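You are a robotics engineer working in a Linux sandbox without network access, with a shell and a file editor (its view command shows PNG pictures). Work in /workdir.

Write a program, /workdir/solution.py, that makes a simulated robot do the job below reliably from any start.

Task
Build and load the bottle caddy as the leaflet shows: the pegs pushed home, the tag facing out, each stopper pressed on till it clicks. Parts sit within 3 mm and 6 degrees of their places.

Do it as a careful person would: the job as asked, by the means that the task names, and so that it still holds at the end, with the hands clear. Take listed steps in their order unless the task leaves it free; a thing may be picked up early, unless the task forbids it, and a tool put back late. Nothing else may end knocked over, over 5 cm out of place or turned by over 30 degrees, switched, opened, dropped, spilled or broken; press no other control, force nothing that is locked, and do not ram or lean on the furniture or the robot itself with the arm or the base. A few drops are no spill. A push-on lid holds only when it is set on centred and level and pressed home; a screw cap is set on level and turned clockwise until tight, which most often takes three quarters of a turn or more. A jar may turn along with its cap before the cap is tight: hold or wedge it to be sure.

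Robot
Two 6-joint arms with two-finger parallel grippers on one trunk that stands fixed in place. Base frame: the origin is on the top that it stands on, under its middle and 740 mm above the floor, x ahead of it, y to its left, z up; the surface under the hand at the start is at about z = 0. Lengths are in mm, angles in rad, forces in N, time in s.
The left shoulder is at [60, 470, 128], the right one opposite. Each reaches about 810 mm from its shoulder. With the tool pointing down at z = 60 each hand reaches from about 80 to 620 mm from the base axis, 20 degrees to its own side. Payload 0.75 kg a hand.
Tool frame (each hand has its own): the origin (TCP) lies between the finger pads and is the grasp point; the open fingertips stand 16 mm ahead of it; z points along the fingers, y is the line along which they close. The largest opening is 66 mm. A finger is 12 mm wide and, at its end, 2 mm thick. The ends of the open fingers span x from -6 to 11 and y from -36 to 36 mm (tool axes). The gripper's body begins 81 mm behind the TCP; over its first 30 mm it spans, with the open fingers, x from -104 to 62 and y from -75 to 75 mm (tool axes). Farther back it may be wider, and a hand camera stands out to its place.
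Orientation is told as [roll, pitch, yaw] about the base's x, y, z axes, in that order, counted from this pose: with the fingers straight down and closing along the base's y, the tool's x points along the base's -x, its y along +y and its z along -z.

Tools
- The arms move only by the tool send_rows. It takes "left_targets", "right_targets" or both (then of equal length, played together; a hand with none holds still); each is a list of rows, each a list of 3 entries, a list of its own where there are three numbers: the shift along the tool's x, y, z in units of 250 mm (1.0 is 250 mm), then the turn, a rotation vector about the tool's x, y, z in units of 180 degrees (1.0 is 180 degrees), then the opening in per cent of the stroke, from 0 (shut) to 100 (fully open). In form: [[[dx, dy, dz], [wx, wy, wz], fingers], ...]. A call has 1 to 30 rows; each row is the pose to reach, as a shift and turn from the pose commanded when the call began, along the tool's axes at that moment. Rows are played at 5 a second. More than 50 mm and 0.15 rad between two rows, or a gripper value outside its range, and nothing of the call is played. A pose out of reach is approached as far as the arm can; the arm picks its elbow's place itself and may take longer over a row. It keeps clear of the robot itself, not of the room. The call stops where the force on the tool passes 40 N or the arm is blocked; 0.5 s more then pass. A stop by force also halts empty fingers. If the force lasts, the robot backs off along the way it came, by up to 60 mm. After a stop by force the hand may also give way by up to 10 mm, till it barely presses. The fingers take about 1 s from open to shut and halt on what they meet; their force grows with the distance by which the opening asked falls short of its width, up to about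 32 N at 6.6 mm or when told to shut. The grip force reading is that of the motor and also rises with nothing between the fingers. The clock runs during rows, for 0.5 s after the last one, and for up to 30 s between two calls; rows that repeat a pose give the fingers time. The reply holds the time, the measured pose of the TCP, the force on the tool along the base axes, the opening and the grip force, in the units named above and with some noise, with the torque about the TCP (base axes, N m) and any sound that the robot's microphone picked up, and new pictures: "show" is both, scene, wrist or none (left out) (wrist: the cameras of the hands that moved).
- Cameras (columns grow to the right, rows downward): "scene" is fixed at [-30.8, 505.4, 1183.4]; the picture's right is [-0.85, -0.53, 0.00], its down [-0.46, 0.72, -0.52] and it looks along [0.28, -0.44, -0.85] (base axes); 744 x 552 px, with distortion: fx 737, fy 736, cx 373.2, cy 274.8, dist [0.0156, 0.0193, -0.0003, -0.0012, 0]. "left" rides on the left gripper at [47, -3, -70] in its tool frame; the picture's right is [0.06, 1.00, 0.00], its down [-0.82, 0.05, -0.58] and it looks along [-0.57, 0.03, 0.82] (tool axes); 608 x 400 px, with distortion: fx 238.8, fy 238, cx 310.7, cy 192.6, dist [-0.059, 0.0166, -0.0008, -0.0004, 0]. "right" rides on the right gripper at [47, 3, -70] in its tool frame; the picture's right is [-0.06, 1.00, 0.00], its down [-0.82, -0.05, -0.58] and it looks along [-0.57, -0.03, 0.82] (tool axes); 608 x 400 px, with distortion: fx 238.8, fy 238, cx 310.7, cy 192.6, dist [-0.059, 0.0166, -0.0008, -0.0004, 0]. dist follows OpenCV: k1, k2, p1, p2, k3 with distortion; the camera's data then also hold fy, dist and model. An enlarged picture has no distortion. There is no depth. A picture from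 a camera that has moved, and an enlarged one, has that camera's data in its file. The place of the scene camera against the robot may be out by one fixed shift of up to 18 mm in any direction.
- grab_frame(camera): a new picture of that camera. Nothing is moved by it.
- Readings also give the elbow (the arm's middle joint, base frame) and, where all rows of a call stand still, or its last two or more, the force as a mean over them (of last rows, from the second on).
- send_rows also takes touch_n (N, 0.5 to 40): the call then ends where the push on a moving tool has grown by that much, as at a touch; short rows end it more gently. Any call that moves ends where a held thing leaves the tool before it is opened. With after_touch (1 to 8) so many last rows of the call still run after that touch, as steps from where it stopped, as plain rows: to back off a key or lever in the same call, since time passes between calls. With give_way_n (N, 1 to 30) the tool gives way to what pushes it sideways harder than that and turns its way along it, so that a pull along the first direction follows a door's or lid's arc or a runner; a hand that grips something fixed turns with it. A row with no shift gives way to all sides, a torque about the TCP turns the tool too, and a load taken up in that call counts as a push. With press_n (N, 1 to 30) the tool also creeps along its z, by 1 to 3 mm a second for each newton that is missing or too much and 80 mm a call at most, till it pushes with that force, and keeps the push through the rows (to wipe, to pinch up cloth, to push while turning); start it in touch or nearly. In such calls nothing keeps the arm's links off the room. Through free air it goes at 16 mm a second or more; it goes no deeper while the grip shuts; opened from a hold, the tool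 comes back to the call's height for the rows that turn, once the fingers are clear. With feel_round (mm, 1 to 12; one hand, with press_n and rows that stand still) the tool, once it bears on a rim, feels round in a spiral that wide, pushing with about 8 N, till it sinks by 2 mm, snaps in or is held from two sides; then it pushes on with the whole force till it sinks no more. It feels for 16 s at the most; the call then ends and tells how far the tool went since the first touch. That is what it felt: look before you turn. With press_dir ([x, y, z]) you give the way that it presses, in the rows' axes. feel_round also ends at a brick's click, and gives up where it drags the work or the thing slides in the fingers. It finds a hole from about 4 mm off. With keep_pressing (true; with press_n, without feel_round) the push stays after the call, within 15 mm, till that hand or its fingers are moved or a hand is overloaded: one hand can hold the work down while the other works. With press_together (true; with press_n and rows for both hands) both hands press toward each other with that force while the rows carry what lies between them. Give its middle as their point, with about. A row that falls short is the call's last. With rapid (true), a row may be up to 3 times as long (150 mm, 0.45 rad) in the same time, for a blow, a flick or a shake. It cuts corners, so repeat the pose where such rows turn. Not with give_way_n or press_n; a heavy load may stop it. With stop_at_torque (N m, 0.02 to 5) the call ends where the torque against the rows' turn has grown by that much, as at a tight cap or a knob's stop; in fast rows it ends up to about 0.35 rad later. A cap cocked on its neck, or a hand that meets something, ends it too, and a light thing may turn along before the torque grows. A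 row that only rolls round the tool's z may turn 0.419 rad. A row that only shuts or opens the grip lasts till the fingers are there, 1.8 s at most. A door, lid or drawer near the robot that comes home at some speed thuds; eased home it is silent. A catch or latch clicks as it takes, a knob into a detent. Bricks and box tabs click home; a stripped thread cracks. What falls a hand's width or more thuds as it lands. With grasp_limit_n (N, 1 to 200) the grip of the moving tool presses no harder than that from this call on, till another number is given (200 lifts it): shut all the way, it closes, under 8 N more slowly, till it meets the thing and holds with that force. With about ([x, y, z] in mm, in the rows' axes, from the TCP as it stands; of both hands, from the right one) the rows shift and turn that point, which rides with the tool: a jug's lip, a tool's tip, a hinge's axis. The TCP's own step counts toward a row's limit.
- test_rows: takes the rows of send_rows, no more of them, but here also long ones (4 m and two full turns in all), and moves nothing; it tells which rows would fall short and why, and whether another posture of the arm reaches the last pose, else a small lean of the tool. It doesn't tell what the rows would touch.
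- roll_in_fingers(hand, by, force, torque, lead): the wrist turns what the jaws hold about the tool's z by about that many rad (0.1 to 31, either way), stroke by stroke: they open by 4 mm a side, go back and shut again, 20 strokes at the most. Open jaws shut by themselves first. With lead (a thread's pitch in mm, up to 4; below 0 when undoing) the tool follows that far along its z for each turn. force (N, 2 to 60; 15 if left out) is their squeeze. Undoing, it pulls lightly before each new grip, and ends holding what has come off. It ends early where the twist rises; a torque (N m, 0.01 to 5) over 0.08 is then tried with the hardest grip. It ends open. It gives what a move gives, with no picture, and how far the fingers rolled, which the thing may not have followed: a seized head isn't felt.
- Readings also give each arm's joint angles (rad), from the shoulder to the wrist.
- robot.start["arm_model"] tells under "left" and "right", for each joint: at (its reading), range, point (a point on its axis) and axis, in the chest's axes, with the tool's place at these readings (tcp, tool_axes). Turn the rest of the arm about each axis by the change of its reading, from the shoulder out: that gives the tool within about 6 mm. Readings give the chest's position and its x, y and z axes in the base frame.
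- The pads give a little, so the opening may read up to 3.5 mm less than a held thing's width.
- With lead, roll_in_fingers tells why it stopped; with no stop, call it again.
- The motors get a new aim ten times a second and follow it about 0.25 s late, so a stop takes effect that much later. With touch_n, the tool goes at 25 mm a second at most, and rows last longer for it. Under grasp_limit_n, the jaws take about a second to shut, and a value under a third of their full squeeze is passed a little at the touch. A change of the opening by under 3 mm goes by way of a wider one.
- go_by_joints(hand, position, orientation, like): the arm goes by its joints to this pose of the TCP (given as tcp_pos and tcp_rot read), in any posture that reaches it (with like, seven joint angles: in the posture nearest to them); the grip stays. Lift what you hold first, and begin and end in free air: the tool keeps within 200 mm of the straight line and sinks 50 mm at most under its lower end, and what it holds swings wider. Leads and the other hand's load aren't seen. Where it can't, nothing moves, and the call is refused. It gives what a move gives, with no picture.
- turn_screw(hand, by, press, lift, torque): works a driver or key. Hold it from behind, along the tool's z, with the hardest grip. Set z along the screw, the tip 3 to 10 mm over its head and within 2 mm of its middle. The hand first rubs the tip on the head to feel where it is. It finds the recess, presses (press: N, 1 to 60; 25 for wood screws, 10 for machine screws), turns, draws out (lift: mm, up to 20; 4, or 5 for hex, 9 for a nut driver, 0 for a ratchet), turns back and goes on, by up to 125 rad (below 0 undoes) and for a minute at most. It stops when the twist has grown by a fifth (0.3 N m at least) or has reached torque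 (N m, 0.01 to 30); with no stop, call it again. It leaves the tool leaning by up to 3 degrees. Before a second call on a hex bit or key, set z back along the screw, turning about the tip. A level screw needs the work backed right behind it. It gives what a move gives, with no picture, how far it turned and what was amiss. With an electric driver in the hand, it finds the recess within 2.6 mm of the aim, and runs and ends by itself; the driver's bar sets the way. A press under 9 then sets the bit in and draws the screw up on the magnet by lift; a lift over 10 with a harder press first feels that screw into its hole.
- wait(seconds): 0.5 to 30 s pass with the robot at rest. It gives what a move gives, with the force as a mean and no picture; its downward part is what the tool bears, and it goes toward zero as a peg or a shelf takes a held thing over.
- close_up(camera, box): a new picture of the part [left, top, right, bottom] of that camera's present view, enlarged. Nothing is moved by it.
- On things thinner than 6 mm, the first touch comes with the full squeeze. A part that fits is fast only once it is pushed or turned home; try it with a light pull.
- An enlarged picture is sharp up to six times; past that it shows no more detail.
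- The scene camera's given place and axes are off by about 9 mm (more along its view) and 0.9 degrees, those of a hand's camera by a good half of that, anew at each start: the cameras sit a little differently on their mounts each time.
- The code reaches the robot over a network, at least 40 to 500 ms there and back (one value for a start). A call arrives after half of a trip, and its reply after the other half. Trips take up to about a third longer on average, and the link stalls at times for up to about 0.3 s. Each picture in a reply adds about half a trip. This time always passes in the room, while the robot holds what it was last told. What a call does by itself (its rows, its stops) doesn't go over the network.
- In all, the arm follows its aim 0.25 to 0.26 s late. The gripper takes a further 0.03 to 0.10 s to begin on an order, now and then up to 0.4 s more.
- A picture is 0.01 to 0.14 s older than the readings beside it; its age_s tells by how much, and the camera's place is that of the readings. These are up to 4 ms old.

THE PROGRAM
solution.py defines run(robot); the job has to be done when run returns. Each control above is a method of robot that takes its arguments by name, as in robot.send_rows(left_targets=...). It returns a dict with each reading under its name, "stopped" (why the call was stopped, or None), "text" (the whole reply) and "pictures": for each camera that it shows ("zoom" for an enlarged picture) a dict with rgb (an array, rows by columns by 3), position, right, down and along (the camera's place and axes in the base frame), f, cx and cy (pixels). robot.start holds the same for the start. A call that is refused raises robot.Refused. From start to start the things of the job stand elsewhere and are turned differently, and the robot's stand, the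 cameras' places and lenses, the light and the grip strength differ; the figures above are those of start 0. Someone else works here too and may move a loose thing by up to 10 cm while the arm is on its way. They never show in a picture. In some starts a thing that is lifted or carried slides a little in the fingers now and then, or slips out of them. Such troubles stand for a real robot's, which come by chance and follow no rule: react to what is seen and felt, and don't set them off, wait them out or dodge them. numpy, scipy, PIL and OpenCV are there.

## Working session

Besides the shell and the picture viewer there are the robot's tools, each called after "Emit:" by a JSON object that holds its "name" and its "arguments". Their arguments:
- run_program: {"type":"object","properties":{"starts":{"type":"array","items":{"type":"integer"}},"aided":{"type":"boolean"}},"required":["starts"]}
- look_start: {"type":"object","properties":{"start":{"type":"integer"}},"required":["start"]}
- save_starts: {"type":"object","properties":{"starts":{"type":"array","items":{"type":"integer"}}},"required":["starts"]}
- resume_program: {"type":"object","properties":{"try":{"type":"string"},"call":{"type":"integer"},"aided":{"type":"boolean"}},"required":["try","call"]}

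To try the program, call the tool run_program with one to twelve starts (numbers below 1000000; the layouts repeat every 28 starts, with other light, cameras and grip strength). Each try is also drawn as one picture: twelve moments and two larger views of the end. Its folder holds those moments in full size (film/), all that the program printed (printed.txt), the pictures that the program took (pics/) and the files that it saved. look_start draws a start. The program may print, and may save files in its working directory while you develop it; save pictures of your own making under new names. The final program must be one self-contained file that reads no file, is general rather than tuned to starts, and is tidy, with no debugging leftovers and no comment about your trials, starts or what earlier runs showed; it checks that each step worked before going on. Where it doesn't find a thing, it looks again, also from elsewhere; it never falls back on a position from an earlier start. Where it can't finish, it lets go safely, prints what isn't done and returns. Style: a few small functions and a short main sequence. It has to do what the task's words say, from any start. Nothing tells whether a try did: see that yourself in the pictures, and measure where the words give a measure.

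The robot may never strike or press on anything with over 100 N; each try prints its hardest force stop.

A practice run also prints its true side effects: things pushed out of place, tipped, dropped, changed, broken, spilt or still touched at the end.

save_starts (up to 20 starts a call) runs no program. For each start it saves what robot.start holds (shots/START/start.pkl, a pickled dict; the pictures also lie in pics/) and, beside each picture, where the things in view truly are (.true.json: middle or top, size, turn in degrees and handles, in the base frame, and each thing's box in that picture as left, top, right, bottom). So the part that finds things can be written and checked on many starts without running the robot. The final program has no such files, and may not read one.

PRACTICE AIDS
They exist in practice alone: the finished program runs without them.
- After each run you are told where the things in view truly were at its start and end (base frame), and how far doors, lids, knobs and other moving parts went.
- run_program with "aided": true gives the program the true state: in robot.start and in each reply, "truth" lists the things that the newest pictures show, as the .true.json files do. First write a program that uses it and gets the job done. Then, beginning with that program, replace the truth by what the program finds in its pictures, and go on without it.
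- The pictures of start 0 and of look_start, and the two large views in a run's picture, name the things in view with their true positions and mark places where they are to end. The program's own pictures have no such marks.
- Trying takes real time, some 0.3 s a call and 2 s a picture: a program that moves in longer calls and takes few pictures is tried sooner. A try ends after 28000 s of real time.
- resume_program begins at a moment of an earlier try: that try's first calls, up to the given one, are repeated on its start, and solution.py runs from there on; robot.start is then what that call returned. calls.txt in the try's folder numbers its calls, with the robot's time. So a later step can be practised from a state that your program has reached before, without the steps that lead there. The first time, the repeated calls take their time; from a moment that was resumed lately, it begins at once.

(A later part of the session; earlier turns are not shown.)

```bash
cd /workdir && cat src/a_geometry.py src/b_shapes.py src/c_vision.py
```

```text
import itertools
import re
from contextlib import contextmanager, suppress
from functools import partial

import cv2
import numpy as np
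from scipy import ndimage
from scipy.spatial.transform import Rotation

cv2.setNumThreads(1)
DEG = np.pi / 180
DOWN = np.diag([-1.0, 1.0, -1.0, 1.0])
UP = np.array([0.0, 0.0, 1.0])
CHANCE = np.random.default_rng(0)
norm = np.linalg.norm


class Trouble(Exception):
    """A step did not work out."""


class Lost(Exception):
    """A thing that the job needs is gone."""


def cheapest(options):
    """Of tuples that begin with a cost, the one with the least."""
    return min(options, key=lambda option: option[0], default=(np.inf,))


# ---------------------------------------------------------------- poses (4 x 4, mm)

def shift(x=0.0, y=0.0, z=0.0):
    pose = np.eye(4)
    pose[:3, 3] = x, y, z
    return pose


def turn(x=0.0, y=0.0, z=0.0):
    pose = np.eye(4)
    pose[:3, :3] = cv2.Rodrigues(np.array([x, y, z], float))[0]
    return pose


def inverse(pose):
    back = np.eye(4)
    back[:3, :3] = pose[:3, :3].T
    back[:3, 3] = -pose[:3, 3] @ pose[:3, :3]
    return back


def apply(pose, points):
    return np.asarray(points, float) @ pose[:3, :3].T + pose[:3, 3]


def from_twist(twist):
    return shift(*twist[:3]) @ turn(*twist[3:])


def to_twist(pose):
    return np.r_[pose[:3, 3], Rotation.from_matrix(pose[:3, :3]).as_rotvec()]


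def adjoint(pose):
    """Carries a twist from the pose's own frame to the frame that it is given in."""
    spin = pose[:3, :3]
    return np.block([[spin, np.cross(pose[:3, 3], spin.T).T], [np.zeros((3, 3)), spin]])


def unit(vectors):
    return vectors / np.maximum(norm(vectors, axis=-1, keepdims=True), 1e-9)


def wrap(angle):
    return (angle + np.pi) % (2 * np.pi) - np.pi


def heading(vector):
    return np.arctan2(vector[1], vector[0])


def on_table(x, y, yaw=0.0, z=0.0):
    return shift(x, y, z) @ turn(z=yaw)


def levelled(pose, z=0.0):
    return on_table(*pose[:2, 3], heading(pose[:3, 0]), z)


class Frame:
    """A pose, given in a parent frame or on the table."""

    def __init__(self, local, parent=None):
        self.local, self.parent = local, parent

    @property
    def pose(self):
        return self.local if self.parent is None else self.parent.pose @ self.local

    def effects(self):
        return adjoint(self.pose)

    def correct(self, error):
        self.local = self.local @ from_twist(error)

    def spread(self, doubt, axes=None):
        """Columns of own twists for a doubt in mm and degrees along the axes (level ones if left out)."""
        axes = shift(*self.pose[:3, 3]) if axes is None else axes
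        return adjoint(inverse(self.pose) @ axes) * doubt * np.repeat([1, DEG], 3)


# ---------------------------------------------------------------- the kit's shapes

COLOURS = np.array([(80, 112, 165), (190, 155, 105), (150, 110, 25), (80, 45, 33), (42, 44, 50),
                    (175, 55, 60), (225, 185, 40), (215, 215, 220), (58, 36, 30), (28, 62, 36), (130, 100, 62)], float)
TABLE, WOOD, BRASS, WALNUT, SLATE, RED, YELLOW, WHITE, BROWN, GREEN, SHADED_WOOD = range(11)


def block(xs, ys, zs, colour, mirror=""):
    """A box, with its mirror images in x and y where asked."""
    return [(np.sort([np.multiply(xs, sx), np.multiply(ys, sy), zs], axis=1).T, colour)
            for sx in ([1, -1] if "x" in mirror else [1])
            for sy in ([1, -1] if "y" in mirror else [1])]


class Shape:
    """Boxes and a profile of (radius, z, colour) turned about z, with points along its edges."""

    def __init__(self, blocks=(), profile=(), spacing=3.0, blind=None, rounded=False):
        self.boxes = np.array([box for box, _ in blocks], float).reshape(-1, 2, 3)
        self.profile = np.array(profile, float).reshape(-1, 3)
        self.colours = np.r_[[colour for _, colour in blocks], self.profile[1:, 2]].astype(int)
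        self.spacing = spacing
        points, along = self._box_edges()
        keep = np.ones(len(points), bool) if blind is None else ~blind(points)
        self.points, self.along = points[keep], along[keep]
        self.sharp = 0 if rounded else len(self.points)
        rims = [(s * r, s * r, z) for r, z, _ in self.profile for s in (1, -1)]
        corners = np.r_[self.boxes.reshape(-1, 3), np.reshape(rims, (-1, 3))]
        self.bounds = np.array([corners.min(0), corners.max(0)])

    def _box_edges(self):
        points, along = [np.zeros((0, 3))], [np.zeros((0, 3))]
        for box, axis, i, j in itertools.product(self.boxes, range(3), (0, 1), (0, 1)):
            d, u, v = np.roll(np.eye(3), -axis, axis=0)
            length = (box[1] - box[0]) @ d
            count = max(1, round(length / self.spacing))
            line = box[0] * d + box[i] * u + box[j] * v + np.outer((np.arange(count) + 0.5) / count * length, d)
            probes = line[:, None, None] + 0.05 * np.array([u + v, u - v, v - u, -u - v])[:, None]
            filled = ((probes > self.boxes[:, 0]) & (probes < self.boxes[:, 1])).all(3).any(2).sum(1)
            points.append(line[filled % 2 == 1])
            along.append(np.tile(d, (len(points[-1]), 1)))
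        return np.concatenate(points), np.concatenate(along)

    def edges(self, eye):
        """Edge points and directions, with the outline of the turned part as seen from eye."""
        points, along = [self.points], [self.along]
        facing, distance = heading(eye), norm(eye[:2]) + 1e-6
        for (r0, z0, _), (r1, z1, _) in zip(self.profile, self.profile[1:]):
            if r1 > 0:
                angle = np.arange(0, 2 * np.pi, self.spacing / r1)
                points.append(np.c_[r1 * np.cos(angle), r1 * np.sin(angle), z1 + 0 * angle])
                along.append(np.c_[-np.sin(angle), np.cos(angle), 0 * angle])
            if abs(z1 - z0) < self.spacing:
                continue
            cosine = (r0 + (r1 - r0) / (z1 - z0) * (eye[2] - z0)) / distance
            for side in (1, -1) if abs(cosine) < 1 else ():
                spin = turn(z=facing + side * np.arccos(cosine))
                line = np.linspace(*apply(spin, [(r0, 0, z0), (r1, 0, z1)]), int(abs(z1 - z0) / self.spacing) + 2)
                points.append(line[1:-1])
                along.append(unit(line[2:] - line[1:-1]))
        return np.concatenate(points), np.concatenate(along)

    def cast(self, eye, rays):
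        """How far along each ray the shape is met, and its colour there."""
        depth, colour = np.full(len(rays), np.inf), np.zeros(len(rays), int)
        near = np.flatnonzero(np.isfinite(cast_boxes(self.bounds[None], eye, rays)[:, 0]))
        if len(near):
            hits = np.c_[cast_boxes(self.boxes, eye, rays[near]), cast_profile(self.profile, eye, rays[near])]
            depth[near] = hits.min(1)
            colour[near] = self.colours[hits.argmin(1)]
            wooden = np.flatnonzero((colour == WOOD) & np.isfinite(depth))
            height = eye[2] + depth[wooden] * rays[wooden, 2]
            colour[wooden[(abs(height[:, None] - self.boxes[:, 1, 2]) > 1e-3).all(1)]] = SHADED_WOOD
        return depth, colour


class Drilled(Shape):
    """A shape with the dark peg holes in its end walls."""

    def edges(self, eye):
        points, along = super().edges(eye)
        sine, cosine = np.sin(np.arange(24) * np.pi / 12), np.cos(np.arange(24) * np.pi / 12)
        rim = np.c_[np.full(24, np.copysign(78, eye[0])), 3.7 * cosine, 68 + 3.7 * sine]
        return np.r_[points, rim], np.r_[along, np.c_[0 * sine, -sine, cosine]]

    def cast(self, eye, rays):
        depth, colour = super().cast(eye, rays)
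        met = eye + np.minimum(depth, 1e6)[:, None] * rays
        return depth, np.where(np.hypot(met[:, 1], met[:, 2] - 68) < 3.7, WALNUT, colour)


def cast_boxes(boxes, eye, rays):
    slabs = (boxes - eye)[None] / np.where(rays == 0, 1e-12, rays)[:, None, None]
    enter, leave = slabs.min(2).max(2), slabs.max(2).min(2)
    return np.where((enter < leave) & (leave > 0), enter, np.inf)


def cast_profile(profile, eye, rays):
    (r0, z0), (r1, z1) = profile[:-1, :2].T, profile[1:, :2].T
    z1 = np.where(z1 == z0, z0 + 0.02, z1)
    slope = (r1 - r0) / (z1 - z0)
    radius, grow = r0 + slope * (eye[2] - z0), slope * rays[:, 2:]
    a = (rays[:, :2] ** 2).sum(1)[:, None] - grow ** 2 + 1e-12
    b = (rays[:, :2] @ eye[:2])[:, None] - radius * grow
    square = b ** 2 - a * (eye[:2] @ eye[:2] - radius ** 2)
    roots = (np.multiply.outer([-1, 1], np.sqrt(np.maximum(square, 0))) - b) / a
    z = eye[2] + roots * rays[:, 2:]
    return np.where((square > 0) & (roots > 0) & ((z - z0) * (z - z1) <= 0), roots, np.inf).min(0)


def cast_things(things, eye, rays):
    depth, colour = np.full(len(rays), np.inf), np.full(len(rays), TABLE)
    for thing in things:
        far, paint = thing.shape.cast(apply(inverse(thing.pose), eye), rays @ thing.pose[:3, :3])
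        colour, depth = np.where(far < depth, paint, colour), np.minimum(far, depth)
    return depth, colour


class Thing(Frame):
    def __init__(self, name, shape, local, parent=None):
        super().__init__(local, parent)
        self.name, self.shape = name, shape

    @property
    def corners(self):
        return apply(self.pose, list(itertools.product(*self.shape.bounds.T)))

    @property
    def middle(self):
        return apply(self.pose, self.shape.bounds.mean(0))


def bottle_shape(glass):
    return Shape(profile=[(0, 0, glass), (26, 0, glass), (27.5, 2.5, glass), (27.6, 55.4, glass), (27.9, 95.3, WHITE),
                          (26.7, 101, glass), (24.1, 110, glass), (15.3, 126.5, glass), (12, 163, glass),
                          (13.3, 165, glass), (13.3, 177.8, glass), (0, 177.8, glass)])


def stopper_shape(cap):
    return Shape(profile=[(0, 0, cap), (6, 0, cap), (8.4, 4, cap), (8.4, 10, cap), (13.5, 10, RED), (13.6, 13, RED),
                          (13.9, 25, cap), (12, 27.5, cap), (0, 28, cap)], spacing=1.5)


CADDY = Drilled(block((-78, 78), (-77, 77), (0, 8), WOOD)
                + block((69, 78), (-77, 77), (8, 85.8), WOOD, "x")
                + block((64.1, 69), (6.7, 71), (8, 85.8), WOOD, "xy")
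                + block((-69, 69), (71, 77), (8, 59.7), WOOD, "y")
                + block((3.7, 64.1), (67.1, 71), (8, 59.7), WOOD, "xy")
                + block((25.8, 28.8), (-84.6, -77), (18, 46), BRASS, "x")
                + block((21.8, 25.8), (-84.6, -82.2), (18, 46), BRASS, "x")
                + block((-28.8, 28.8), (-84.6, -77), (15, 18), BRASS))
STAND = Shape(block((-60, 60), (-75, 75), (0, 8), WOOD)
              + [part for ys in ((-75, -57.7), (-52.3, -8.7), (-1.3, 43.3), (56.7, 75))
                 for part in block((-60, 60), ys, (8, 29.6), WOOD)])
DIVIDER = Shape(block((-70.3, 70.3), (-2.95, 2.95), (0, 33), WOOD)
                + block((6.9, 70.3), (-2.95, 2.95), (33, 66), WOOD, "x"), spacing=2)
HANDLE = Shape(block((3.7, 68.3), (-6, 6), (0, 34), WALNUT, "x") + block((-68.3, 68.3), (-6, 6), (34, 120), WALNUT)
               + block((43, 68.3), (-6, 6), (120, 148), WALNUT, "x") + block((-60, 60), (-6, 6), (148, 168), WALNUT),
               spacing=2, blind=lambda p: ((abs(p[:, 0]) > 48) & (p[:, 2] > 147))
               | ((abs(abs(p[:, 0]) - 38) < 6) & (abs(p[:, 2] - 134) < 15)))
TAG = Shape(block((-24.9, 24.9), (-1.95, 1.95), (0, 62), SLATE), spacing=1.5)
PEG = Shape([part for half in 7.45 + 1.3 * np.eye(3) for part in block(*np.outer(half, (-1, 1)), RED)],
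            [(3, 8.6, WOOD), (3, 32, WOOD), (1.8, 34, WOOD), (0, 34, WOOD)], spacing=1.2, rounded=True)
STRIP = Shape(block((-22, 22), (-100, 100), (0, 16), WOOD))
BOTTLES = {glass: bottle_shape(glass) for glass in (BROWN, GREEN)}
STOPPERS = {cap: stopper_shape(cap) for cap in (YELLOW, WHITE)}
LEAFLET = Shape(block((-210, 210), (0, 3), (0, 297), WHITE), spacing=8)
LEAFLET_FOOT = Shape(block((-210, 210), (0, 190), (0, 2), WHITE), spacing=8)
ROOM = Shape(block((-2000, 0), (-2000, 2000), (-500, 0), TABLE) + block((0, 500), (-2000, 2000), (0, 900), TABLE)
             + block((-2000, 0), (660, 2000), (0, 200), TABLE, "y"), spacing=4000)
POST = Shape(profile=[(0, 0, SLATE), (50, 0, WHITE), (50, 45, WHITE), (35, 110, SLATE), (0, 110, SLATE)])
POLE = Shape(block((-18, 18), (-18, 18), (0, 900), SLATE), spacing=300)
FOOT = Shape(profile=[(0, 0, SLATE), (105, 0, SLATE), (105, 12, SLATE), (68, 13, SLATE), (62, 80, SLATE),
                      (50, 170, SLATE), (0, 170, SLATE)])


# ---------------------------------------------------------------- fitting shapes to pictures

def tint(rgb):
    """Colour measures in which shading counts for little."""
    return np.log(rgb + 12.0) @ np.array([[0.12, 0.12, 0.12], [0.7, 0, -0.7], [0.5, -1.0, 0.5]]).T


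class View:
    """An undistorted picture, the camera's pose and the part that the fingers leave free."""

    def __init__(self, picture, camera=None):
        self.rgb = np.ascontiguousarray(picture["rgb"], np.uint8)
        self.f, self.centre = picture["f"], np.array([picture["cx"], picture["cy"]], float)
        if picture.get("dist") is not None:
            lens, plain = (np.array([[self.f, 0, self.centre[0]], [0, fy, self.centre[1]], [0, 0, 1]])
                           for fy in (picture["fy"], self.f))
            maps = cv2.initUndistortRectifyMap(lens, np.array(picture["dist"], float), None, plain,
                                               self.rgb.shape[1::-1], cv2.CV_32FC1)
            self.rgb = cv2.remap(self.rgb, *maps, cv2.INTER_CUBIC, borderMode=cv2.BORDER_REPLICATE)
        self.told = shift(*picture["position"])
        axes = np.array([picture["right"], picture["down"], picture["along"]], float)
        self.told[:3, :3] = Rotation.from_matrix(axes.T).as_matrix()
        self.camera, self.pose = camera, self.told
        self.soft = cv2.GaussianBlur(self.rgb.astype(np.float32), (0, 0), 0.7)
        self.free = np.zeros(self.rgb.shape[:2], np.uint8)
        self.free[3:-3, 3:-3] = 1
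        self.votes = None

    def recalled(self):
        """Put the camera, in thought, where it was for this view."""
        arm = self.camera.parent
        if arm is not None:
            arm.note_pose(self.told @ inverse(arm.mount))
        self.pose = self.camera.pose
        return self

    def project(self, points):
        local = apply(inverse(self.pose), points)
        return self.centre + self.f * local[..., :2] / np.maximum(local[..., 2:], 1e-3)

    def rays(self, pixels):
        flat = (np.asarray(pixels, float) - self.centre) / self.f
        return np.concatenate([flat, np.ones_like(flat[..., :1])], -1) @ self.pose[:3, :3].T

    def at_height(self, pixels, z):
        rays = self.rays(pixels)
        return self.pose[:3, 3] + rays * (z - self.pose[2, 3]) / np.minimum(rays[..., 2:], -1e-6)

    def shows(self, pixels):
        column, row = np.clip(pixels, 0, np.array(self.free.shape[::-1]) - 1).astype(int).T
        return self.free[row, column].T > 0

    def sample(self, pixels):
        return cv2.remap(self.soft, pixels.astype(np.float32), None, cv2.INTER_LINEAR, borderMode=cv2.BORDER_REPLICATE)

    def cast(self, pixels, things):
        """Depth and colour that the given things would show at these pixels."""
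        return cast_things(things, self.pose[:3, 3], self.rays(pixels))


def visible_edges(view, thing, others):
    """The thing's edge points in view: places, pixels, normals and the change of tint across each."""
    local, along = thing.shape.edges(apply(inverse(thing.pose), view.pose[:3, 3]))
    points, sharp = apply(thing.pose, local), np.arange(len(local)) < thing.shape.sharp
    pixels = view.project(points)
    depth = apply(inverse(view.pose), points)[:, 2]
    tangent = view.project(apply(thing.pose, local + along)) - pixels
    keep = np.flatnonzero(view.shows(pixels) & (depth > 15) & (norm(tangent, axis=1) * depth > 0.25 * view.f))
    things = [thing] + [other for other in others if other is not thing]
    keep = keep[view.cast(pixels[keep], things)[0] > depth[keep] - 0.3]
    normals = unit(tangent[keep]) @ np.array([[0, 1], [-1, 0]])
    (far_a, colour_a), (far_b, colour_b) = (view.cast(pixels[keep] + side * normals, things) for side in (-0.5, 0.5))
    real = (colour_a != colour_b) | sharp[keep] | (np.maximum(far_a, far_b) > depth[keep] + 8)
    change = tint(COLOURS[colour_b]) - tint(COLOURS[colour_a])
    return points[keep][real], pixels[keep][real], normals[real], change[real]


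def edge_candidates(view, pixels, normals, change, reach):
    """Along each normal, the offsets of the picture's likeliest edges and how well each suits."""
    steps = np.arange(-reach - 2, reach + 3)
    spots = pixels[:, None] + steps[:, None] * normals[:, None]
    line = view.sample(spots)
    slope = norm(line[:, 2:] - line[:, :-2], axis=2)
    before, here, after = slope[:, :-2], slope[:, 1:-1], slope[:, 2:]
    offsets = steps[2:-2] + np.clip((after - before) / (2 * np.maximum(2 * here - before - after, 1e-6)), -0.5, 0.5)
    tints = tint(line)
    seen = tints[:, 4:] - tints[:, :-4]
    size = norm(change, axis=1)[:, None]
    agree = np.einsum("nsk,nk->ns", seen, unit(change))
    coloured = np.clip(agree / (0.5 * size + 1e-6), 0, 1) * np.clip(agree / (norm(seen, axis=2) + 1e-6), 0, 1) ** 2
    shaded = 0.5 * np.clip(abs(seen[..., 0]) / 0.05 - 0.25, 0, 1) / (1 + (norm(seen[..., 1:], axis=2) / 0.25) ** 4)
    plain = 0.25 * np.clip(norm(seen, axis=2) / 0.1 - 0.3, 0, 1) * (agree > -0.5 * norm(seen, axis=2))
    scores = np.max([coloured, plain, shaded * np.exp(-(size / 0.15) ** 2)], axis=0)
    scores *= (here >= before) * (here > after) * view.shows(spots[:, 2:-2])
    best = np.argsort(-scores, axis=1)[:, :4]
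    return np.take_along_axis(offsets, best, 1), np.take_along_axis(scores, best, 1)


def edge_slopes(view, points, normals, pose):
    """How far each edge pixel moves along its normal with a twist of the pose."""
    local = apply(inverse(view.pose), points)
    pull = np.c_[normals, -(normals * local[:, :2]).sum(1) / local[:, 2]] * view.f / local[:, 2:]
    pull = pull @ view.pose[:3, :3].T @ pose[:3, :3]
    return np.c_[pull, np.cross(apply(inverse(pose), points), pull)]


def best_twist(slopes, offsets, scores, so_far, reach):
    """The twist, in units of its doubt, that brings most edges onto a candidate; each edge's support and miss."""
    spread = np.sqrt((slopes ** 2).mean(0)) + 1e-9
    twists = np.random.default_rng(0).normal(size=(24 if reach > 6 else 1, 6)) * np.minimum(1, reach / 3 / spread)
    twists[0] = 0
    for blur in np.geomspace(max(reach / 3, 1), 0.7, 10):
        misses = offsets - (twists @ slopes.T)[..., None]
        likely = scores * np.exp(-0.5 * (misses / blur) ** 2)
        total = likely.sum(2) + 1e-9
        weight = total / (total + 0.15) / (2 * blur ** 2)
        normal = (slopes.T * weight[:, None]) @ slopes + np.eye(6)
        aims = (likely * offsets).sum(2) / total
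        merit = np.log(total + 0.15).sum(1) - 2 * ((twists + so_far) ** 2).sum(1)
        order = np.argsort(-merit)[:max(1, int(0.8 * len(twists)))]
        twists = np.linalg.solve(normal, ((weight * aims) @ slopes - so_far)[..., None])[order, :, 0]
    return twists[0], total[order[0]], aims[order[0]] - slopes @ twists[0]


class Match:
    """Where a view shows a thing that lies within a spread of twists; share is how much of its outline was found."""

    def __init__(self, view, thing, others, spread, edges=visible_edges):
        self.share, self.count, self.surprise = 0.0, 0, 0.0
        self.found = Thing(thing.name, thing.shape, thing.pose)
        others = [other for other in others if other is not thing]
        so_far, reach = np.zeros(6), None
        for last in (False, False, False, True):
            points, pixels, normals, change = edges(view, self.found, others)
            if change.any(1).sum() < 8:
                return
            slopes = edge_slopes(view, points, normals, self.found.pose)
            reach = reach or int(np.clip(2.5 * norm(slopes @ spread) / len(slopes) ** 0.5 + 2, 4, 60))
            offsets, scores = edge_candidates(view, pixels, normals, change, reach)
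            twist, support, misses = best_twist(slopes @ spread, offsets, scores, so_far, reach)
            so_far += twist
            self.found.correct(spread @ twist)
            if last or reach <= 3:
                break
            reach = max(3, reach // 4)
        self.share, self.count = float((support[change.any(1)] > 0.12).mean()), int(change.any(1).sum())
        self.surprise = norm(so_far)
        noise = 0.3 ** 2 + (0.15 * norm(slopes[:, :3], axis=1)) ** 2
        weights, glare = support / (support + 0.15) / noise / max(4, len(slopes) / 24), np.sign(change[:, 0])
        slopes_net = slopes - np.outer(glare, (weights * glare) @ slopes / (weights @ glare ** 2 + 0.6 / noise.mean()))
        weight, pull = (slopes_net.T * weights) @ slopes, (slopes_net.T * weights) @ misses
        depth = np.r_[0.006 * (points.mean(0) - view.pose[:3, 3]) @ self.found.pose[:3, :3], 0, 0, 0]
        discount = np.eye(6) - np.outer(weight @ depth, depth) / (1 + depth @ weight @ depth)
        self.weight, self.pull = discount @ weight, discount @ pull
```

```bash
cd /workdir && cat src/d_kinematics.py src/h_find.py
```

```text
# ---------------------------------------------------------------- the arms' geometry and free paths

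UPPER_ARM, CRANK, FOREARM, HAND = np.hypot(300, 60), np.arctan2(60, 300), 300.0, 199.7
LOWEST = np.array([-2.6, -1.3, 0.45, -2.6, 0.25, -2.95])
HIGHEST = np.array([2.6, 1.17, 2.9, 2.6, 2.13, 2.95])
STROKE = 66.0


def chain(joints):
    """The frames of the six joints and of the tool, seen from the shoulder, for one posture or many."""
    joints = np.asarray(joints, float)
    frame, frames = np.eye(4), []
    for k, (a, b, length, bend) in enumerate([(0, 1, 0, 0), (2, 0, UPPER_ARM, CRANK), (2, 0, FOREARM, -CRANK),
                                              (0, 1, 0, 0), (2, 0, 0, 0), (0, 1, HAND, 0)]):
        spin = np.tile(np.eye(4), joints.shape[:-1] + (1, 1))
        spin[..., a, a] = spin[..., b, b] = np.cos(joints[..., k] + bend)
        spin[..., b, a] = np.sin(joints[..., k] + bend)
        spin[..., a, b] = -spin[..., b, a]
        frames.append(frame @ spin)
        frame = frames[-1] @ shift(z=length)
    return frames + [frame]


def posture(tool):
    """Joint angles for one tool pose or many; a pose out of reach gives angles out of range."""
    wrist = tool[..., :3, 3] - HAND * tool[..., :3, 2]
    far = np.clip(norm(wrist, axis=-1), 20, UPPER_ARM + FOREARM - 1e-6)
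    waist = np.arctan2(wrist[..., 1], wrist[..., 0])
    slope = np.arctan2(norm(wrist[..., :2], axis=-1), wrist[..., 2])
    upper = slope - np.arccos((UPPER_ARM ** 2 + far ** 2 - FOREARM ** 2) / (2 * UPPER_ARM * far)) - CRANK
    lower = slope + np.arccos((FOREARM ** 2 + far ** 2 - UPPER_ARM ** 2) / (2 * FOREARM * far))
    joints = np.stack([waist, upper, lower - upper] + [0 * waist] * 3, -1)
    rest = np.swapaxes(chain(joints)[2], -1, -2)[..., :3, :3] @ tool[..., :3, :3]
    joints[..., 3] = np.arctan2(rest[..., 1, 2], rest[..., 0, 2])
    joints[..., 4] = np.arccos(np.clip(rest[..., 2, 2], -1, 1))
    joints[..., 5] = np.arctan2(rest[..., 2, 1], -rest[..., 2, 0])
    return joints


def joint_effects(joints, point):
    """Columns of the shift of a point and the turn of the tool for a turn of each joint."""
    frames = chain(joints)
    axes = np.array([frame[:3, k] for frame, k in zip(frames, (2, 1, 1, 2, 1, 2))])
    return np.c_[np.cross(axes, point - np.array(frames)[:6, :3, 3]), axes].T


def joint_room(joints):
    """How far the joints are from their ends, or the wrist from standing right over the shoulder."""
    outward = np.sin(joints[..., 1] + CRANK) + np.sin(joints[..., 1] + joints[..., 2])
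    return np.minimum(np.minimum(joints - LOWEST, HIGHEST - joints).min(-1), 2 * outward - 0.4)


def foot_gap(joints):
    """About how far the hand is from where the robot stops it short of the arm's own foot."""
    guard = np.array([(3, 37, -20, 1), (3, -37, -20, 1), (-5, 31, -98, 1), (-5, -31, -98, 1)])
    x, y, z, _ = np.moveaxis(chain(joints)[6] @ guard.T, -2, 0)
    return (norm([x, y, np.maximum(z + 88, 0)], axis=0) - (135, 135, 165, 165)).min(-1)


def hand_balls(opening):
    """Balls (x, y, z, radius) that cover the fingers, rail, cameras and wrist."""
    finger = [(0, 1, 14, 2), (6, 1, 14, 2), (-1, 3, 7, 3.5), (6, 3, 7, 3.5), (-3, 5, -1, 5), (7, 5, -1, 5),
              (-5, 8, -12, 7), (9, 8, -12, 7), (-8, 12, -26, 10), (11, 12, -26, 10),
              (-14, 18, -48, 16), (15, 18, -48, 16), (0, 20, -68, 20)]
    balls = [(x, side * (y + opening / 2), z, r) for x, y, z, r in finger for side in (1, -1)]
    balls += [(x, y, -93, 16) for x in (-18, 12) for y in (-62, -37, -12, 12, 37, 62)]
    balls += [(50, 0, -78, 17), (-86, 0, -117, 28), (-50, 0, -125, 24), (-10, 0, -120, 30),
              (0, 0, -155, 38), (0, 0, -200, 36)]
    return np.array(balls, float)


def shape_balls(shape):
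    """Balls that roughly fill a shape that is carried."""
    balls = list(np.insert(shape.points[::len(shape.points) // 70 + 1], 3, 0.5, axis=1))
    if len(shape.profile):
        radii, heights = shape.profile[:, :2].T
        zs = np.linspace(heights[0] + radii[2], heights[-1] - radii[-2], 8)
        balls += [(0, 0, z, r) for z, r in zip(zs, np.interp(zs, heights, radii))]
        balls += [(0.8 * radii[2] * np.cos(a), 0.8 * radii[2] * np.sin(a), heights[0] + radii[2] / 5, radii[2] / 4)
                  for a in np.arange(10) * np.pi / 5]
    return np.array(balls)


def gaps(thing, points):
    """Distance from points to a thing."""
    local = apply(inverse(thing.pose), points)
    shape = thing.shape
    outside = np.maximum(shape.bounds[0] - local, local - shape.bounds[1])
    gap = norm(np.maximum(outside, 0), axis=-1)
    near = gap < 80
    local = local[near]
    outside = np.maximum(shape.boxes[:, 0] - local[:, None], local[:, None] - shape.boxes[:, 1])
    parts = norm(np.maximum(outside, 0), axis=-1) + np.minimum(outside.max(-1), 0)
    if len(shape.profile):
        z = np.linspace(shape.profile[0, 1] + 0.3, shape.profile[-1, 1] - 0.3, 16)
        wide = norm(local[:, :2], axis=1)[:, None] - np.interp(z, shape.profile[:, 1], shape.profile[:, 0])
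        parts = np.c_[parts, np.hypot(np.maximum(wide, 0), local[:, 2:] - z)]
    gap[near] = parts.min(1)
    return gap


# ---------------------------------------------------------------- finding things by their colours

TINTS = np.array([[(-25, -12, -5), (14, 12, 5)], [(-20, 42, -20), (35, 95, -4)], [(-50, 68, -45), (5, 150, -16)],
                  [(-48, 38, -3), (5, 90, 10)], [(-48, 17, -6), (-5, 38, 3)], [(-40, 35, 13), (20, 120, 60)],
                  [(-18, 30, -60), (35, 140, -14)], [(-7, 17, -10), (40, 53, 2)], [(-48, 38, -3), (-8, 85, 10)],
                  [(-48, 20, -50), (-5, 45, -7)], [(-32, 48, -20), (30, 100, -4)]]) / 100
ROOM_COLOURS = [colour for colour in range(len(COLOURS)) if colour not in BOTTLES]
WAYS = np.array([(turn(z=2.4 * k) @ turn(y=np.arccos(1 - (k + 0.5) / 60)))[:3, 2] for k in range(120)])
LYING = turn(y=np.pi / 2)
TURNED = np.array([turn(z=2.4 * k) for k in range(60)])
RESTS = {PEG: TURNED @ shift(z=9) @ LYING, LEAFLET_FOOT: [turn(z=yaw * DEG) for yaw in range(-102, -77, 4)],
         **dict.fromkeys(STOPPERS.values(), TURNED @ (20 * [np.eye(4), shift(z=28) @ DOWN, shift(z=14) @ LYING]))}
SLOTS = {HANDLE: shift(0, 50, 8), DIVIDER: shift(0, -5, 8), TAG: shift(0, -55, 8)}
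SPOTTED = (5, 5, 0.2, 0.1, 0.1, 6)


def within_table(spots, margin=0):
    return (abs(spots[..., 0] - 305) < 375 - margin) & (abs(spots[..., 1]) < 600 - margin)


def covered(view, pixels):
    blank = np.zeros_like(view.free)
    return cv2.fillConvexPoly(blank, cv2.convexHull(pixels.astype(np.int32)), 1) if len(pixels) else blank


def colour_votes(view):
    """How each pixel speaks for a thing that would show each colour there; the table's blue is the standard."""
    tints = tint(view.soft)
    spots = view.at_height(np.dstack(np.indices(view.free.shape)[::-1]), 0)
    near = within_table(spots) & (view.free > 0)
    table = tints[near] if near.any() else tints[0]
    tints = (tints - np.median(table[table[:, 1] <= np.percentile(table[:, 1], 35)], axis=0))[:, :, None]
    fits = ((tints > TINTS[:, 0]) & (tints < TINTS[:, 1])).all(3)
    blue = np.argwhere(ndimage.binary_opening(fits[..., TABLE] & near, iterations=3))
    votes = fits.astype(np.int8) * 2 - fits[..., TABLE, None] - ~ndimage.maximum_filter(fits, (5, 5, 1))
    votes[..., TABLE] = -4 * ~fits[..., TABLE]
    votes[..., ROOM_COLOURS] *= (covered(view, blue[:, ::-1]) | within_table(spots, 100))[..., None] > 0
    return votes * (view.free[..., None] > 0)


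def unexplained(view, known):
    """A view's colour votes without those that known things account for."""
    if view.votes is None:
        view.votes = colour_votes(view)
    votes = view.votes.copy()
    for thing in known:
        points = apply(thing.pose, thing.shape.edges(np.zeros(3))[0])
        pixels = view.project(points[apply(inverse(view.pose), points)[:, 2] > 20])
        rows, columns = np.nonzero(cv2.dilate(covered(view, pixels), np.ones((5, 5))))
        own = (view.votes[rows, columns][:, thing.shape.colours] > 0).any(1) | (thing.shape is LEAFLET)
        votes[rows[own], columns[own]] = votes[rows, columns, TABLE] = 0
        votes[rows, columns] += votes[rows, columns] == -1
    return votes


class Sketch:
    """A thing with what is on it, as points of its colours and of the table round it, seen from all sides."""

    def __init__(self, family):
        corners = apply(inverse(family[0].pose), np.concatenate([thing.corners for thing in family]))
        self.middle, self.sizes = (corners.min(0) + corners.max(0)) / 2, np.ptp(corners, axis=0)
        self.power = 1 if family[0].shape is LEAFLET_FOOT else 3
        self.points, self.colours = (np.array(column) for column in zip(*(self.from_side(family, way) for way in WAYS)))

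    def from_side(self, family, way):
        across, pose, cell = unit(np.cross(way, UP)), family[0].pose, norm(self.sizes) / 30 + 0.2
        grid = (np.indices((37, 37)).reshape(2, -1).T - 18) * cell
        eye, rays = self.middle + 500 * way, grid @ [across, np.cross(way, across)] - 500 * way
        depth, colours = cast_things(family, apply(pose, eye), rays @ pose[:3, :3].T)
        off, nearest = ndimage.distance_transform_edt(np.isinf(depth).reshape(37, 37), return_indices=True)
        points = eye + rays * depth.reshape(37, 37)[tuple(nearest)].reshape(-1, 1)
        shares = np.isfinite(depth) / np.sqrt(np.bincount(colours)[colours])
        picks = np.r_[np.searchsorted(np.cumsum(shares), np.linspace(0.004, 0.996, 120) * shares.sum()),
                      CHANCE.choice(np.flatnonzero(abs(off - 1.6 - 3 / cell) < 0.7), 40)]
        return points[picks], colours[picks]

    def scores(self, view, votes, poses):
        """For each pose, the mean vote of the pixels that the points fall on."""
        seen = inverse(view.pose) @ poses
        spin, origin = seen[:, :3, :3], seen[:, None, :3, 3]
        sides = ((-origin @ spin - self.middle)[:, 0] @ WAYS.T).argmax(1)
        local = self.points[sides] @ np.swapaxes(spin, 1, 2) + origin
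        pixels = view.centre + 0.5 + view.f * local[..., :2] / np.maximum(local[..., 2:], 1e-3)
        pixels = np.clip(pixels, 0, np.array(view.free.shape[::-1]) - 1).astype(int)
        return votes[pixels[..., 1], pixels[..., 0], self.colours[sides]].sum(1) / 240

    def climb(self, polls, poses):
        """The pose near one of these that suits the views' votes best, and how well it does."""
        for scale in (1, 0.8, 0.6, 0.4, 0.3, 0.15, 0):
            merits = sum(np.maximum(self.scores(view, votes, poses), -0.4) ** self.power for view, votes in polls)
            poses = np.resize(poses[np.argsort(-merits)[:20]], (300, 4, 4))
            steps = CHANCE.normal(size=(len(poses), 3)) * scale * (np.arange(len(poses)) > 0)[:, None]
            middles = poses[:, :2, :3] @ self.middle + poses[:, :2, 3] + steps[:, :2] * np.median(self.sizes) / 7
            poses[:, :3, :3] = Rotation.from_rotvec(steps[:, 2:] * min(0.16, 25 / norm(self.sizes)) * UP).as_matrix() @ poses[:, :3, :3]
            poses[:, :2, 3] = middles - poses[:, :2, :3] @ self.middle
        return poses[0], merits.max()

    def seeds(self, view, votes, rests, known):
        """Poses on the table, not behind known things, that put the thing over pixels of its colours."""
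        pixels = [np.argwhere(votes[..., colour] > 0)[:, ::-1] for colour in np.unique(self.colours)]
        pixels = np.concatenate([CHANCE.permutation(found)[:400] for found in pixels])
        spots = view.at_height(pixels, CHANCE.uniform(0, 2 * apply(rests[0], self.middle)[2], (len(pixels), 1)))
        spots = spots[within_table(spots) & (view.cast(pixels, known)[0] > apply(inverse(view.pose), spots)[:, 2] + 15)]
        return np.array([shift(*(spot - apply(rest, self.middle))[:2]) @ rest
                         for spot, rest in zip(spots, itertools.cycle(rests))])


def find(world, views, family):
    """Look in the views for a thing with what is on it, and enter it in the world; tells whether it was found."""
    thing, sketch = family[0], Sketch(family)
    known = [other for other in world.things if other not in (world.room, *family)]
    polls = [(view, unexplained(view.recalled(), known)) for view in views]
    seeds = [sketch.seeds(view, votes, RESTS.get(thing.shape, TURNED), known) for view, votes in polls]
    guesses = [sketch.climb([poll], poses)[0] for poll, poses in zip(polls, seeds) if len(poses)]
    pose, merit = sketch.climb(polls, np.array(guesses)) if guesses else (None, 0)
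    if merit < 0.25:
        return False
    world.place(thing, pose, SPOTTED)
    world.things += [part for part in family if part not in world.things]
    scores = np.array([sketch.scores(view, votes, pose[None])[0] for view, votes in polls])
    for k, part in itertools.product(np.argsort(-scores)[:(scores > 0.1).sum()], family):
        world.observe(views[k].recalled(), part)
    return True


def kit(world):
    """The things to look for, the large ones first, each with what is on it."""
    stand, foot = Thing("stand", STAND, np.eye(4)), Thing("leaflet", LEAFLET_FOOT, np.eye(4))
    boards = [world.loosen(Thing(name, shape, SLOTS[shape], stand), (1.5, 0.7, 0.2, 1.5, 0.2, 0.5))
              for name, shape in (("handle", HANDLE), ("divider", DIVIDER), ("tag", TAG))]
    small = (2 * [("green bottle", BOTTLES[GREEN]), ("brown bottle", BOTTLES[BROWN])] + [("block", STRIP)]
             + 2 * [("peg", PEG)] + 2 * [("white stopper", STOPPERS[WHITE])] + 2 * [("yellow stopper", STOPPERS[YELLOW])])
    return [[stand] + boards, [Thing("caddy", CADDY, np.eye(4))],
            [foot, Thing("leaflet", LEAFLET, turn(x=-28 * DEG), foot)],
            *([Thing(name, shape, np.eye(4))] for name, shape in small)]


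def face_holder(world, views, caddy, former):
    """Of the caddy's four turns, take the one that best suits its outline and the brass of the tag's holder."""
    def merit(pose):
        caddy.local, total = pose, 5 * pose[:3, 0] @ former[:3, 0]
        for view in views:
            pixels = view.recalled().project(apply(pose, CADDY.points[CADDY.points[:, 1] < -78]))
            pixels = np.round(pixels[view.shows(pixels)]).astype(int)
            columns, rows = pixels[view.cast(pixels, world.things)[1] == BRASS].T
            total += ((view.votes[rows, columns, BRASS] > 0) - 0.05).sum() + 30 * world.match(view, caddy).share
        return total

    world.place(caddy, max([caddy.local @ turn(z=k * np.pi / 2) for k in range(4)], key=merit), SPOTTED)


def overhead_view(arms):
    """A picture of the fixed camera, without what the arms hide."""
    world, view = arms[0].world, View(arms[0].robot.grab_frame(camera="scene")["pictures"]["scene"])
    view.camera = world.overhead = world.overhead or world.loosen(Frame(view.told), (12, 12, 18, 1, 1, 1))
    for arm in arms:
        arm.mask(view.recalled())
    return view


def search(arms, views, family, tries=6):
    """Find a thing, looking again where the views so far show least, and first near where it was."""
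    world, thing, former = arms[0].world, family[0], family[0].pose
    for attempt in range(tries + 1):
        found = find(world, views, family)
        if found and thing.shape is CADDY:
            face_holder(world, views, thing, former)
        for arm in arms:
            arm.note(arm.reply)
        if found or attempt == tries:
            return found
        spots = CHANCE.uniform((0, -540, 5), (610, 540, 5), (600, 3))
        others = [other for other in world.things if other not in (world.room, *family)]
        spots = spots[np.min([gaps(other, spots) for other in others], axis=0) > 12]
        seen = norm(spots - former[:3, 3], axis=1) / 60 * (thing in world.things)
        for view in views:
            rays = spots - view.pose[:3, 3]
            in_sight = view.shows(view.project(spots)) & (cast_things(others, view.pose[:3, 3], rays)[0] > 1)
            seen += in_sight * 2 * view.f / norm(rays, axis=1)
        arm = min(arms, key=lambda arm: norm(arm.shoulder[:3, 3] - spots[seen.argmin()]))
        with suppress(Trouble):
            park(arm.partner)
            view_from_aside(arm, spots[seen.argmin(), None], [UP], 420, 0.8)
        views.append(arm.view(arm.robot.grab_frame(camera=arm.side)["pictures"][arm.side]))


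def look_for(arm, thing):
    """Find a thing that isn't where it was."""
    arms, thing = [arm, arm.partner], thing.parent or thing
    views = [overhead_view(arms), arm.view(arm.robot.grab_frame(camera=arm.side)["pictures"][arm.side])]
    if not search(arms, views, arm.world.family(thing)):
        raise Lost(f"the {thing.name} can't be found")


def check_table(arms):
    """Look for each thing in whose place the fixed camera sees the bare table."""
    world, view = arms[0].world, overhead_view(arms)
    bare = colour_votes(view)[..., RED] == -2
    for thing in world.all(CADDY, STAND, STRIP, PEG, *BOTTLES.values(), *STOPPERS.values()):
        points = apply(thing.pose, thing.shape.edges(np.zeros(3))[0])
        pixels = view.project(points - 4 * unit(points - thing.middle))
        columns, rows = np.round(pixels[view.shows(pixels)]).astype(int).T
        if thing.parent is None and bare[rows, columns].sum() > (0.6 if thing.shape is PEG else 0.3) * len(points):
            look_for(min(arms, key=lambda arm: norm(arm.pose[:3, 3] - thing.middle)), thing)


def take_stock(arms):
    """Look the table over, find everything on it, and learn the errors of arms and cameras on the way."""
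    world, views = arms[0].world, []
    for arm in arms:
        pictures = survey(arm)
        arm.find_fingers(pictures)
        views += [arm.view(picture) for picture in pictures]
        arm.note(arm.reply)
    views.append(overhead_view(arms))
    families = kit(world)
    doubts = world.cover.copy()
    for family in families:
        needed = family[0].shape not in (STRIP, LEAFLET_FOOT)
        if not search(arms, views, family, 8 if needed else 1) and needed:
            raise Lost(f"a {family[0].name} can't be found")
    world.cover = np.pad(doubts, (0, len(world.cover) - len(doubts)))
    things = [thing for family in families for thing in family if thing in world.things]
    for thing in things:
        world.loosen(thing, 0 if thing.parent else SPOTTED)
    for view, thing in itertools.product(views[3:] + views[:3], things):
        world.observe(view.recalled(), thing)
    for arm in arms:
        arm.note(arm.reply)
    world.room.local = shift(max(640, *(thing.corners[:, 0].max() + 50 * (thing.shape in KINDS) for thing in things)))
```

```bash
cd /workdir && cat src/l_plan.py
```

```text
# ---------------------------------------------------------------- the leaflet's steps, and who does them how

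class Kind:
    """How one kind of part is gripped, lifted, fitted and pressed home, and how it may be put down on the way."""

    def __init__(self, width, grips, lift, turns, fit, press_spot, rests=(), release=np.eye(4)):
        self.width, (self.costs, self.grips), self.lift, self.fit = width, grips, lift, fit
        self.turns = np.array([turn(z=2 * np.pi * k / turns) for k in range(turns)])
        self.press_spot, self.rests, self.release = press_spot, rests, release

    def taking(self, arm, thing, pose, costs):
        """Adds for each grip how awkward it is to take the thing at this pose."""
        costs, picks = costs.copy(), pose @ self.grips
        for tools in (picks, picks @ shift(z=-HOVER), shift(z=self.lift) @ picks):
            left = np.isfinite(costs)
            costs[left] += strain(arm, tools[left], self.width + 18, [thing], least=0)
        return costs

    def placing(self, arm, thing, seat, way, costs, grips=None):
        """Adds for each turn and grip how awkward it is to bring the thing to a seat, from so far away."""
        costs, grips = np.tile(costs, (len(self.turns), 1)), self.grips if grips is None else grips
        places = seat @ self.turns[:, None] @ self.release @ grips
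        if thing and thing.shape in BOTTLES.values():
            costs += 0.07 * (arm.postures(places) - arm.postures(thing.pose @ grips))[..., 5] ** 2
        for tools in (shift(*way) @ places, places, places @ shift(z=-40)):
            left = np.isfinite(costs)
            costs[left] += strain(arm, tools[left], self.width + 8, [thing], least=0)
        return costs


def peg_grips():
    """Grips square to the peg's head, and costlier ones across its corners that will do to move it on the table."""
    costs, grips = grips_at([(-1.5, 1)], (30, 15, 0, -15, -30, -38, -46), (-45, -25, 0, 25, 45), inverse(LYING))
    return costs + 10 * abs(grips[:, 2, 1]), grips


KINDS = {
    DIVIDER: Kind(5.9, grips_at([(x, 57) for x in (-58, -50, 50, 58)], (-45, -35, -25, 25, 35, 45)),
                  34, 2, slot_in, (14, 0, 66)),
    HANDLE: Kind(12, grips_at([(0, 156)], range(-45, 46, 15)), 34, 2, slot_in, (0, 0, 168)),
    PEG: Kind(17.3, peg_grips(), 30, 1, insert_peg, (0, 0, -9), [shift(z=9) @ LYING]),
    TAG: Kind(3.9, grips_at([(0, 57)], range(-60, 61, 15)), 34, 1, slide_tag, (0, 0, 62),
              release=shift(z=3) @ turn(x=2 * DEG)),
    **dict.fromkeys(BOTTLES.values(), Kind(28, grips_at([(0, 161)], (0, 15, 30, 45), ROUND),
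                                           25, 12, lower_bottle, (0, 0, 178), [np.eye(4)])),
    **dict.fromkeys(STOPPERS.values(), Kind(27, grips_at([(0, 19)], (0, 15, 30, 45, 135), ROUND),
                                            25, 12, press_stopper, (0, 0, 28), [np.eye(4), shift(z=14) @ LYING]))}


class Step:
    """One part's seat in the caddy, where it starts from on its way in, and from which sides it is best seen."""

    def __init__(self, name, shape, seat, way, sides):
        self.shape, self.kind, self.seat, self.way = shape, KINDS[shape], seat, np.array(way, float)
        self.name, self.sides, self.part, self.askew, self.heard = name, sides, None, False, []
        self.costs = np.where(abs(self.kind.grips[:, 2, 1]) < 0.1, self.kind.costs, np.inf)

    def choices(self, world):
        return [self.part] if self.part else loose(world, self.shape)

    def turned(self, caddy):
        """The seat in the one of its turns that is nearest to the part's."""
        spin = (inverse(caddy.pose) @ self.part.pose)[:3, :3]
        return max(self.seat @ self.kind.turns, key=lambda seat: np.trace(seat[:3, :3].T @ spin))

    def placing(self, arm, thing, caddy, costs, grips=None):
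        costs = self.kind.placing(arm, thing, caddy.pose @ self.seat, caddy.pose[:3, :3] @ self.way, costs, grips)
        if self.shape is PEG and np.isfinite(costs).any():
            costs += best_brace(arm.partner, caddy, -np.sign(self.way[0]))[0] ** 2 / 8
        return costs


COMPARTMENTS = [(-33.5, 36.5, GREEN, WHITE), (33.5, 36.5, BROWN, YELLOW),
                (-33.5, -36.5, BROWN, YELLOW), (33.5, -36.5, GREEN, WHITE)]
BUILDING = [Step("divider", DIVIDER, on_table(0, 0, np.pi / 2, 8), (0, 0, 85),
                 [(x, y, 1.5) for x in (1, -1) for y in (1, -1)]),
            Step("handle", HANDLE, shift(z=8), (0, 0, 108), [(0, 1, 0.8), (0, -1, 0.8)]),
            *(Step("peg", PEG, turn(z=np.arccos(-x)) @ shift(-87, 0, 68) @ LYING, (58 * x, 0, 0),
                   [(0.8 * x, 0, 1)]) for x in (-1, 1)),
            Step("tag", TAG, shift(0, -79.6, 22), (0, -15, 61), [(0.6, -1, 0.8), (-0.6, -1, 0.8)])]
PEGS = BUILDING[2:4]
LOADING = [Step("bottle", BOTTLES[glass], shift(x, y, 8), (0, 0.8 * y, 108), [(0, y, 30), (x, y, 40)])
           for x, y, glass, _ in COMPARTMENTS]
CLOSING = [Step("stopper", STOPPERS[cap], shift(x, y, 176.5), (0, 0, 60), past_neighbours(x, y))
           for x, y, _, cap in COMPARTMENTS]
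AWKWARD = 4.5


def loose(world, *shapes):
    return [thing for thing in world.all(*shapes) if thing.parent in (None, *world.all(STAND))]


def farthest_first(steps, arm, caddy):
    return sorted(steps, key=lambda step: -norm((caddy.pose @ step.seat - arm.shoulder)[:3, 3]))


def best_take(arms, step, caddy):
    """The cost, arm, part and grip that do the step best in one go."""
    options = []
    for arm, thing in itertools.product(arms, step.choices(arms[0].world)):
        costs = step.placing(arm, thing, caddy, step.kind.taking(arm, thing, thing.pose, step.costs)).min(0)
        options.append((costs.min(), arm, thing, step.kind.grips[costs.argmin()]))
    return cheapest(options)


def step_effort(arms, step, caddy):
    """About how awkward the step is as things stand, if its part may be put down on the way."""
    kind = step.kind
    if not kind.rests:
        return best_take(arms, step, caddy)[0]
    placing = min(step.placing(arm, None, caddy, step.costs).min() for arm in arms)
    return 1 + placing + min(kind.taking(arm, thing, thing.pose, kind.costs).min() if np.isfinite(placing) else 0
                             for arm in arms for thing in step.choices(arm.world)) / 3


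def free_spots(world, thing, count):
    """Places on the table with room around them."""
    spots = np.c_[CHANCE.uniform((60, -420), (520, 420), (1500, 2)), np.full(1500, 10)]
    room = np.min([gaps(other, spots) for other in world.things if other not in (world.room, thing)], axis=0)
    spots = spots[room > 38 + thing.shape.bounds[1, 0]]
    return spots[np.argsort(norm(spots - thing.middle, axis=1) * CHANCE.uniform(size=len(spots)))[:count]]


def best_move(arms, thing, rating):
    """The cost, arm, thing, grip and resting pose that move a thing to where it is rated best."""
    kind, options = KINDS[thing.shape], []
    takes = {arm: kind.taking(arm, thing, thing.pose, kind.costs / 2) for arm in arms}
    spots = free_spots(arms[0].world, thing, 150 if len(kind.turns) == 1 else 40)
    for spot, rest in itertools.product(spots, kind.rests) if np.isfinite(list(takes.values())).any() else ():
        pose = on_table(*spot[:2], CHANCE.uniform(-np.pi, np.pi)) @ rest
        then = rating(pose)
        for arm in arms:
            if then + takes[arm].min() / 3 < cheapest(options)[0]:
                costs = kind.placing(arm, thing, pose, 35 * UP, takes[arm])
                spin, grip = np.unravel_index(costs.argmin(), costs.shape)
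                options.append((then + costs.min() / 3, arm, thing, kind.grips[grip], pose @ kind.turns[spin]))
    return cheapest(options)


def best_relay(arms, step, caddy):
    """The move that best makes a part ready for the step."""
    onward = {arm: step.placing(arm, None, caddy, step.costs).min(0) for arm in arms}

    def rating(thing, pose):
        return min(step.kind.taking(arm, thing, pose, onward[arm]).min() for arm in arms)

    return cheapest(best_move(arms, thing, partial(rating, thing)) for thing in step.choices(arms[0].world))


def best_clearing(arms, caddy, effort):
    """The move of a bottle that best lessens an effort."""
    def rating(bottle, pose):
        home, bottle.local = bottle.local, pose
        kind = KINDS[bottle.shape]
        cost = effort() + min(kind.taking(arm, bottle, pose, kind.costs).min() for arm in arms)
        bottle.local = home
        return cost + np.exp(1 - gaps(caddy, pose[None, :3, 3])[0] / 80)

    return cheapest(best_move(arms, bottle, partial(rating, bottle))
                    for bottle in loose(arms[0].world, *BOTTLES.values())
                    if rating(bottle, on_table(350, -700)) < AWKWARD)


def put_down(arm, pose):
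    """Set the held thing on the table."""
    thing = arm.load
    arm.travel(shift(z=35) @ pose @ inverse(thing.local), 0.6)
    view_from_aside(arm.partner, thing.corners)
    check_load(arm, arm.partner.zoom(thing.corners, 25))
    arm.glide(shift(z=8) @ pose @ inverse(thing.local), 35)
    with arm.in_touch():
        arm.glide(shift(z=-1) @ pose @ inverse(thing.local), 12)
    let_go(arm)
    arm.world.place(thing, pose, (3, 3, 0.3, 0.3, 0.3, 4))
    arm.glide(arm.pose @ shift(z=-HOVER), 50)


def set_aside(arm):
    """Put the held thing down on a free place."""
    thing, kind = arm.load, KINDS[arm.load.shape]
    poses = [on_table(*spot[:2], CHANCE.uniform(-np.pi, np.pi)) @ rest
             for spot in free_spots(arm.world, thing, 80) for rest in kind.rests or [np.eye(4)]]
    costs = np.array([kind.placing(arm, thing, pose, 35 * UP, np.zeros(1), inverse(thing.local)[None])[:, 0]
                      for pose in poses])
    best, spin = np.unravel_index(costs.argmin(), costs.shape)
    put_down(arm, poses[best] @ kind.turns[spin])


WALL_GRIPS = [(width, grips_at([(x, top - 12) for x in spots], range(-45, 46, 15), frame=turn(z=yaw) @ shift(y=out)))
              for width, top, out, spots, yaws in ((13.9, 86, 71, (-62, -45, -22, 22, 45, 62), (-np.pi / 2, np.pi / 2)),
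                                                   (9.9, 60, 72, (-40, -18, 18, 40), (0, np.pi))) for yaw in yaws]


def caddy_path(start, move):
    return np.array([shift(*move[:2] * share) @ start @ turn(z=move[2] * share) for share in np.linspace(0, 1, 9)])


def best_drag(arms, caddy, path):
    """The cost, arm, grip and wall thickness with which the caddy is best drawn along a path."""
    options = []
    for arm, (width, (costs, grips)) in itertools.product(arms, WALL_GRIPS):
        costs = costs.copy()
        for caddy.local, back in ((path[-1], 0), (path[-1], HOVER), (path[4], 0), (path[0], HOVER), (path[0], 0)):
            left = np.isfinite(costs)
            costs[left] += strain(arm, caddy.pose @ grips[left] @ shift(z=-back), width + 18, least=0)
        rolls = arm.postures(path[:, None] @ grips)[..., 5]
        costs[abs(np.diff(rolls, axis=0)).max(0) > 1] = np.inf
        options.append((costs.min(), arm, grips[costs.argmin()], width))
    return cheapest(options)


def best_shift(arms, caddy, effort):
    """The cost, arm, grip, wall thickness and move of the caddy that best lessen an effort."""
    world, start, options = arms[0].world, caddy.local, []
    outline = np.concatenate([apply(inverse(start) @ thing.pose, thing.shape.points[::3])
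                              for thing in world.family(caddy)])
    others = [thing for thing in world.things if thing not in (world.room, *world.family(caddy))]
    for size in np.linspace(0.6, 3, 160):
        move = size * unit(CHANCE.normal(size=3)) * (40, 40, 26 * DEG)
        path = caddy_path(start, move)
        room = np.min([gaps(thing, np.array([apply(pose, outline) for pose in path])).min(1) for thing in others], 0)
        if size > cheapest(options)[0] - 2.5:
            break
        if room.min() > min(12, room[0] - 1):
            caddy.local = path[-1]
            cost = size + effort()
            if cost < cheapest(options)[0]:
                toil, *how = best_drag(arms, caddy, path)
                options.append((cost + toil / 4, *how, move))
    caddy.local = start
    return cheapest(options)


def shift_caddy(caddy, arm, grip, width, move):
    """Draw the caddy over the table by one of its walls."""
    take(arm, caddy, grip, width, 0)
    path, held = caddy_path(levelled(caddy.pose), move), caddy.local
    arm.world.place(caddy, path[0], ADRIFT)
    with arm.in_touch():
        arm.follow(list(path[1:] @ inverse(held)), pace=0.2)
        arm.world.place(caddy, levelled(arm.pose @ held), (10, 10, 0.2, 0.1, 0.1, 7))
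        arm.open(width + 18)
    arm.glide(arm.pose @ shift(z=-HOVER), 50)
    look_at(arm, caddy)
```

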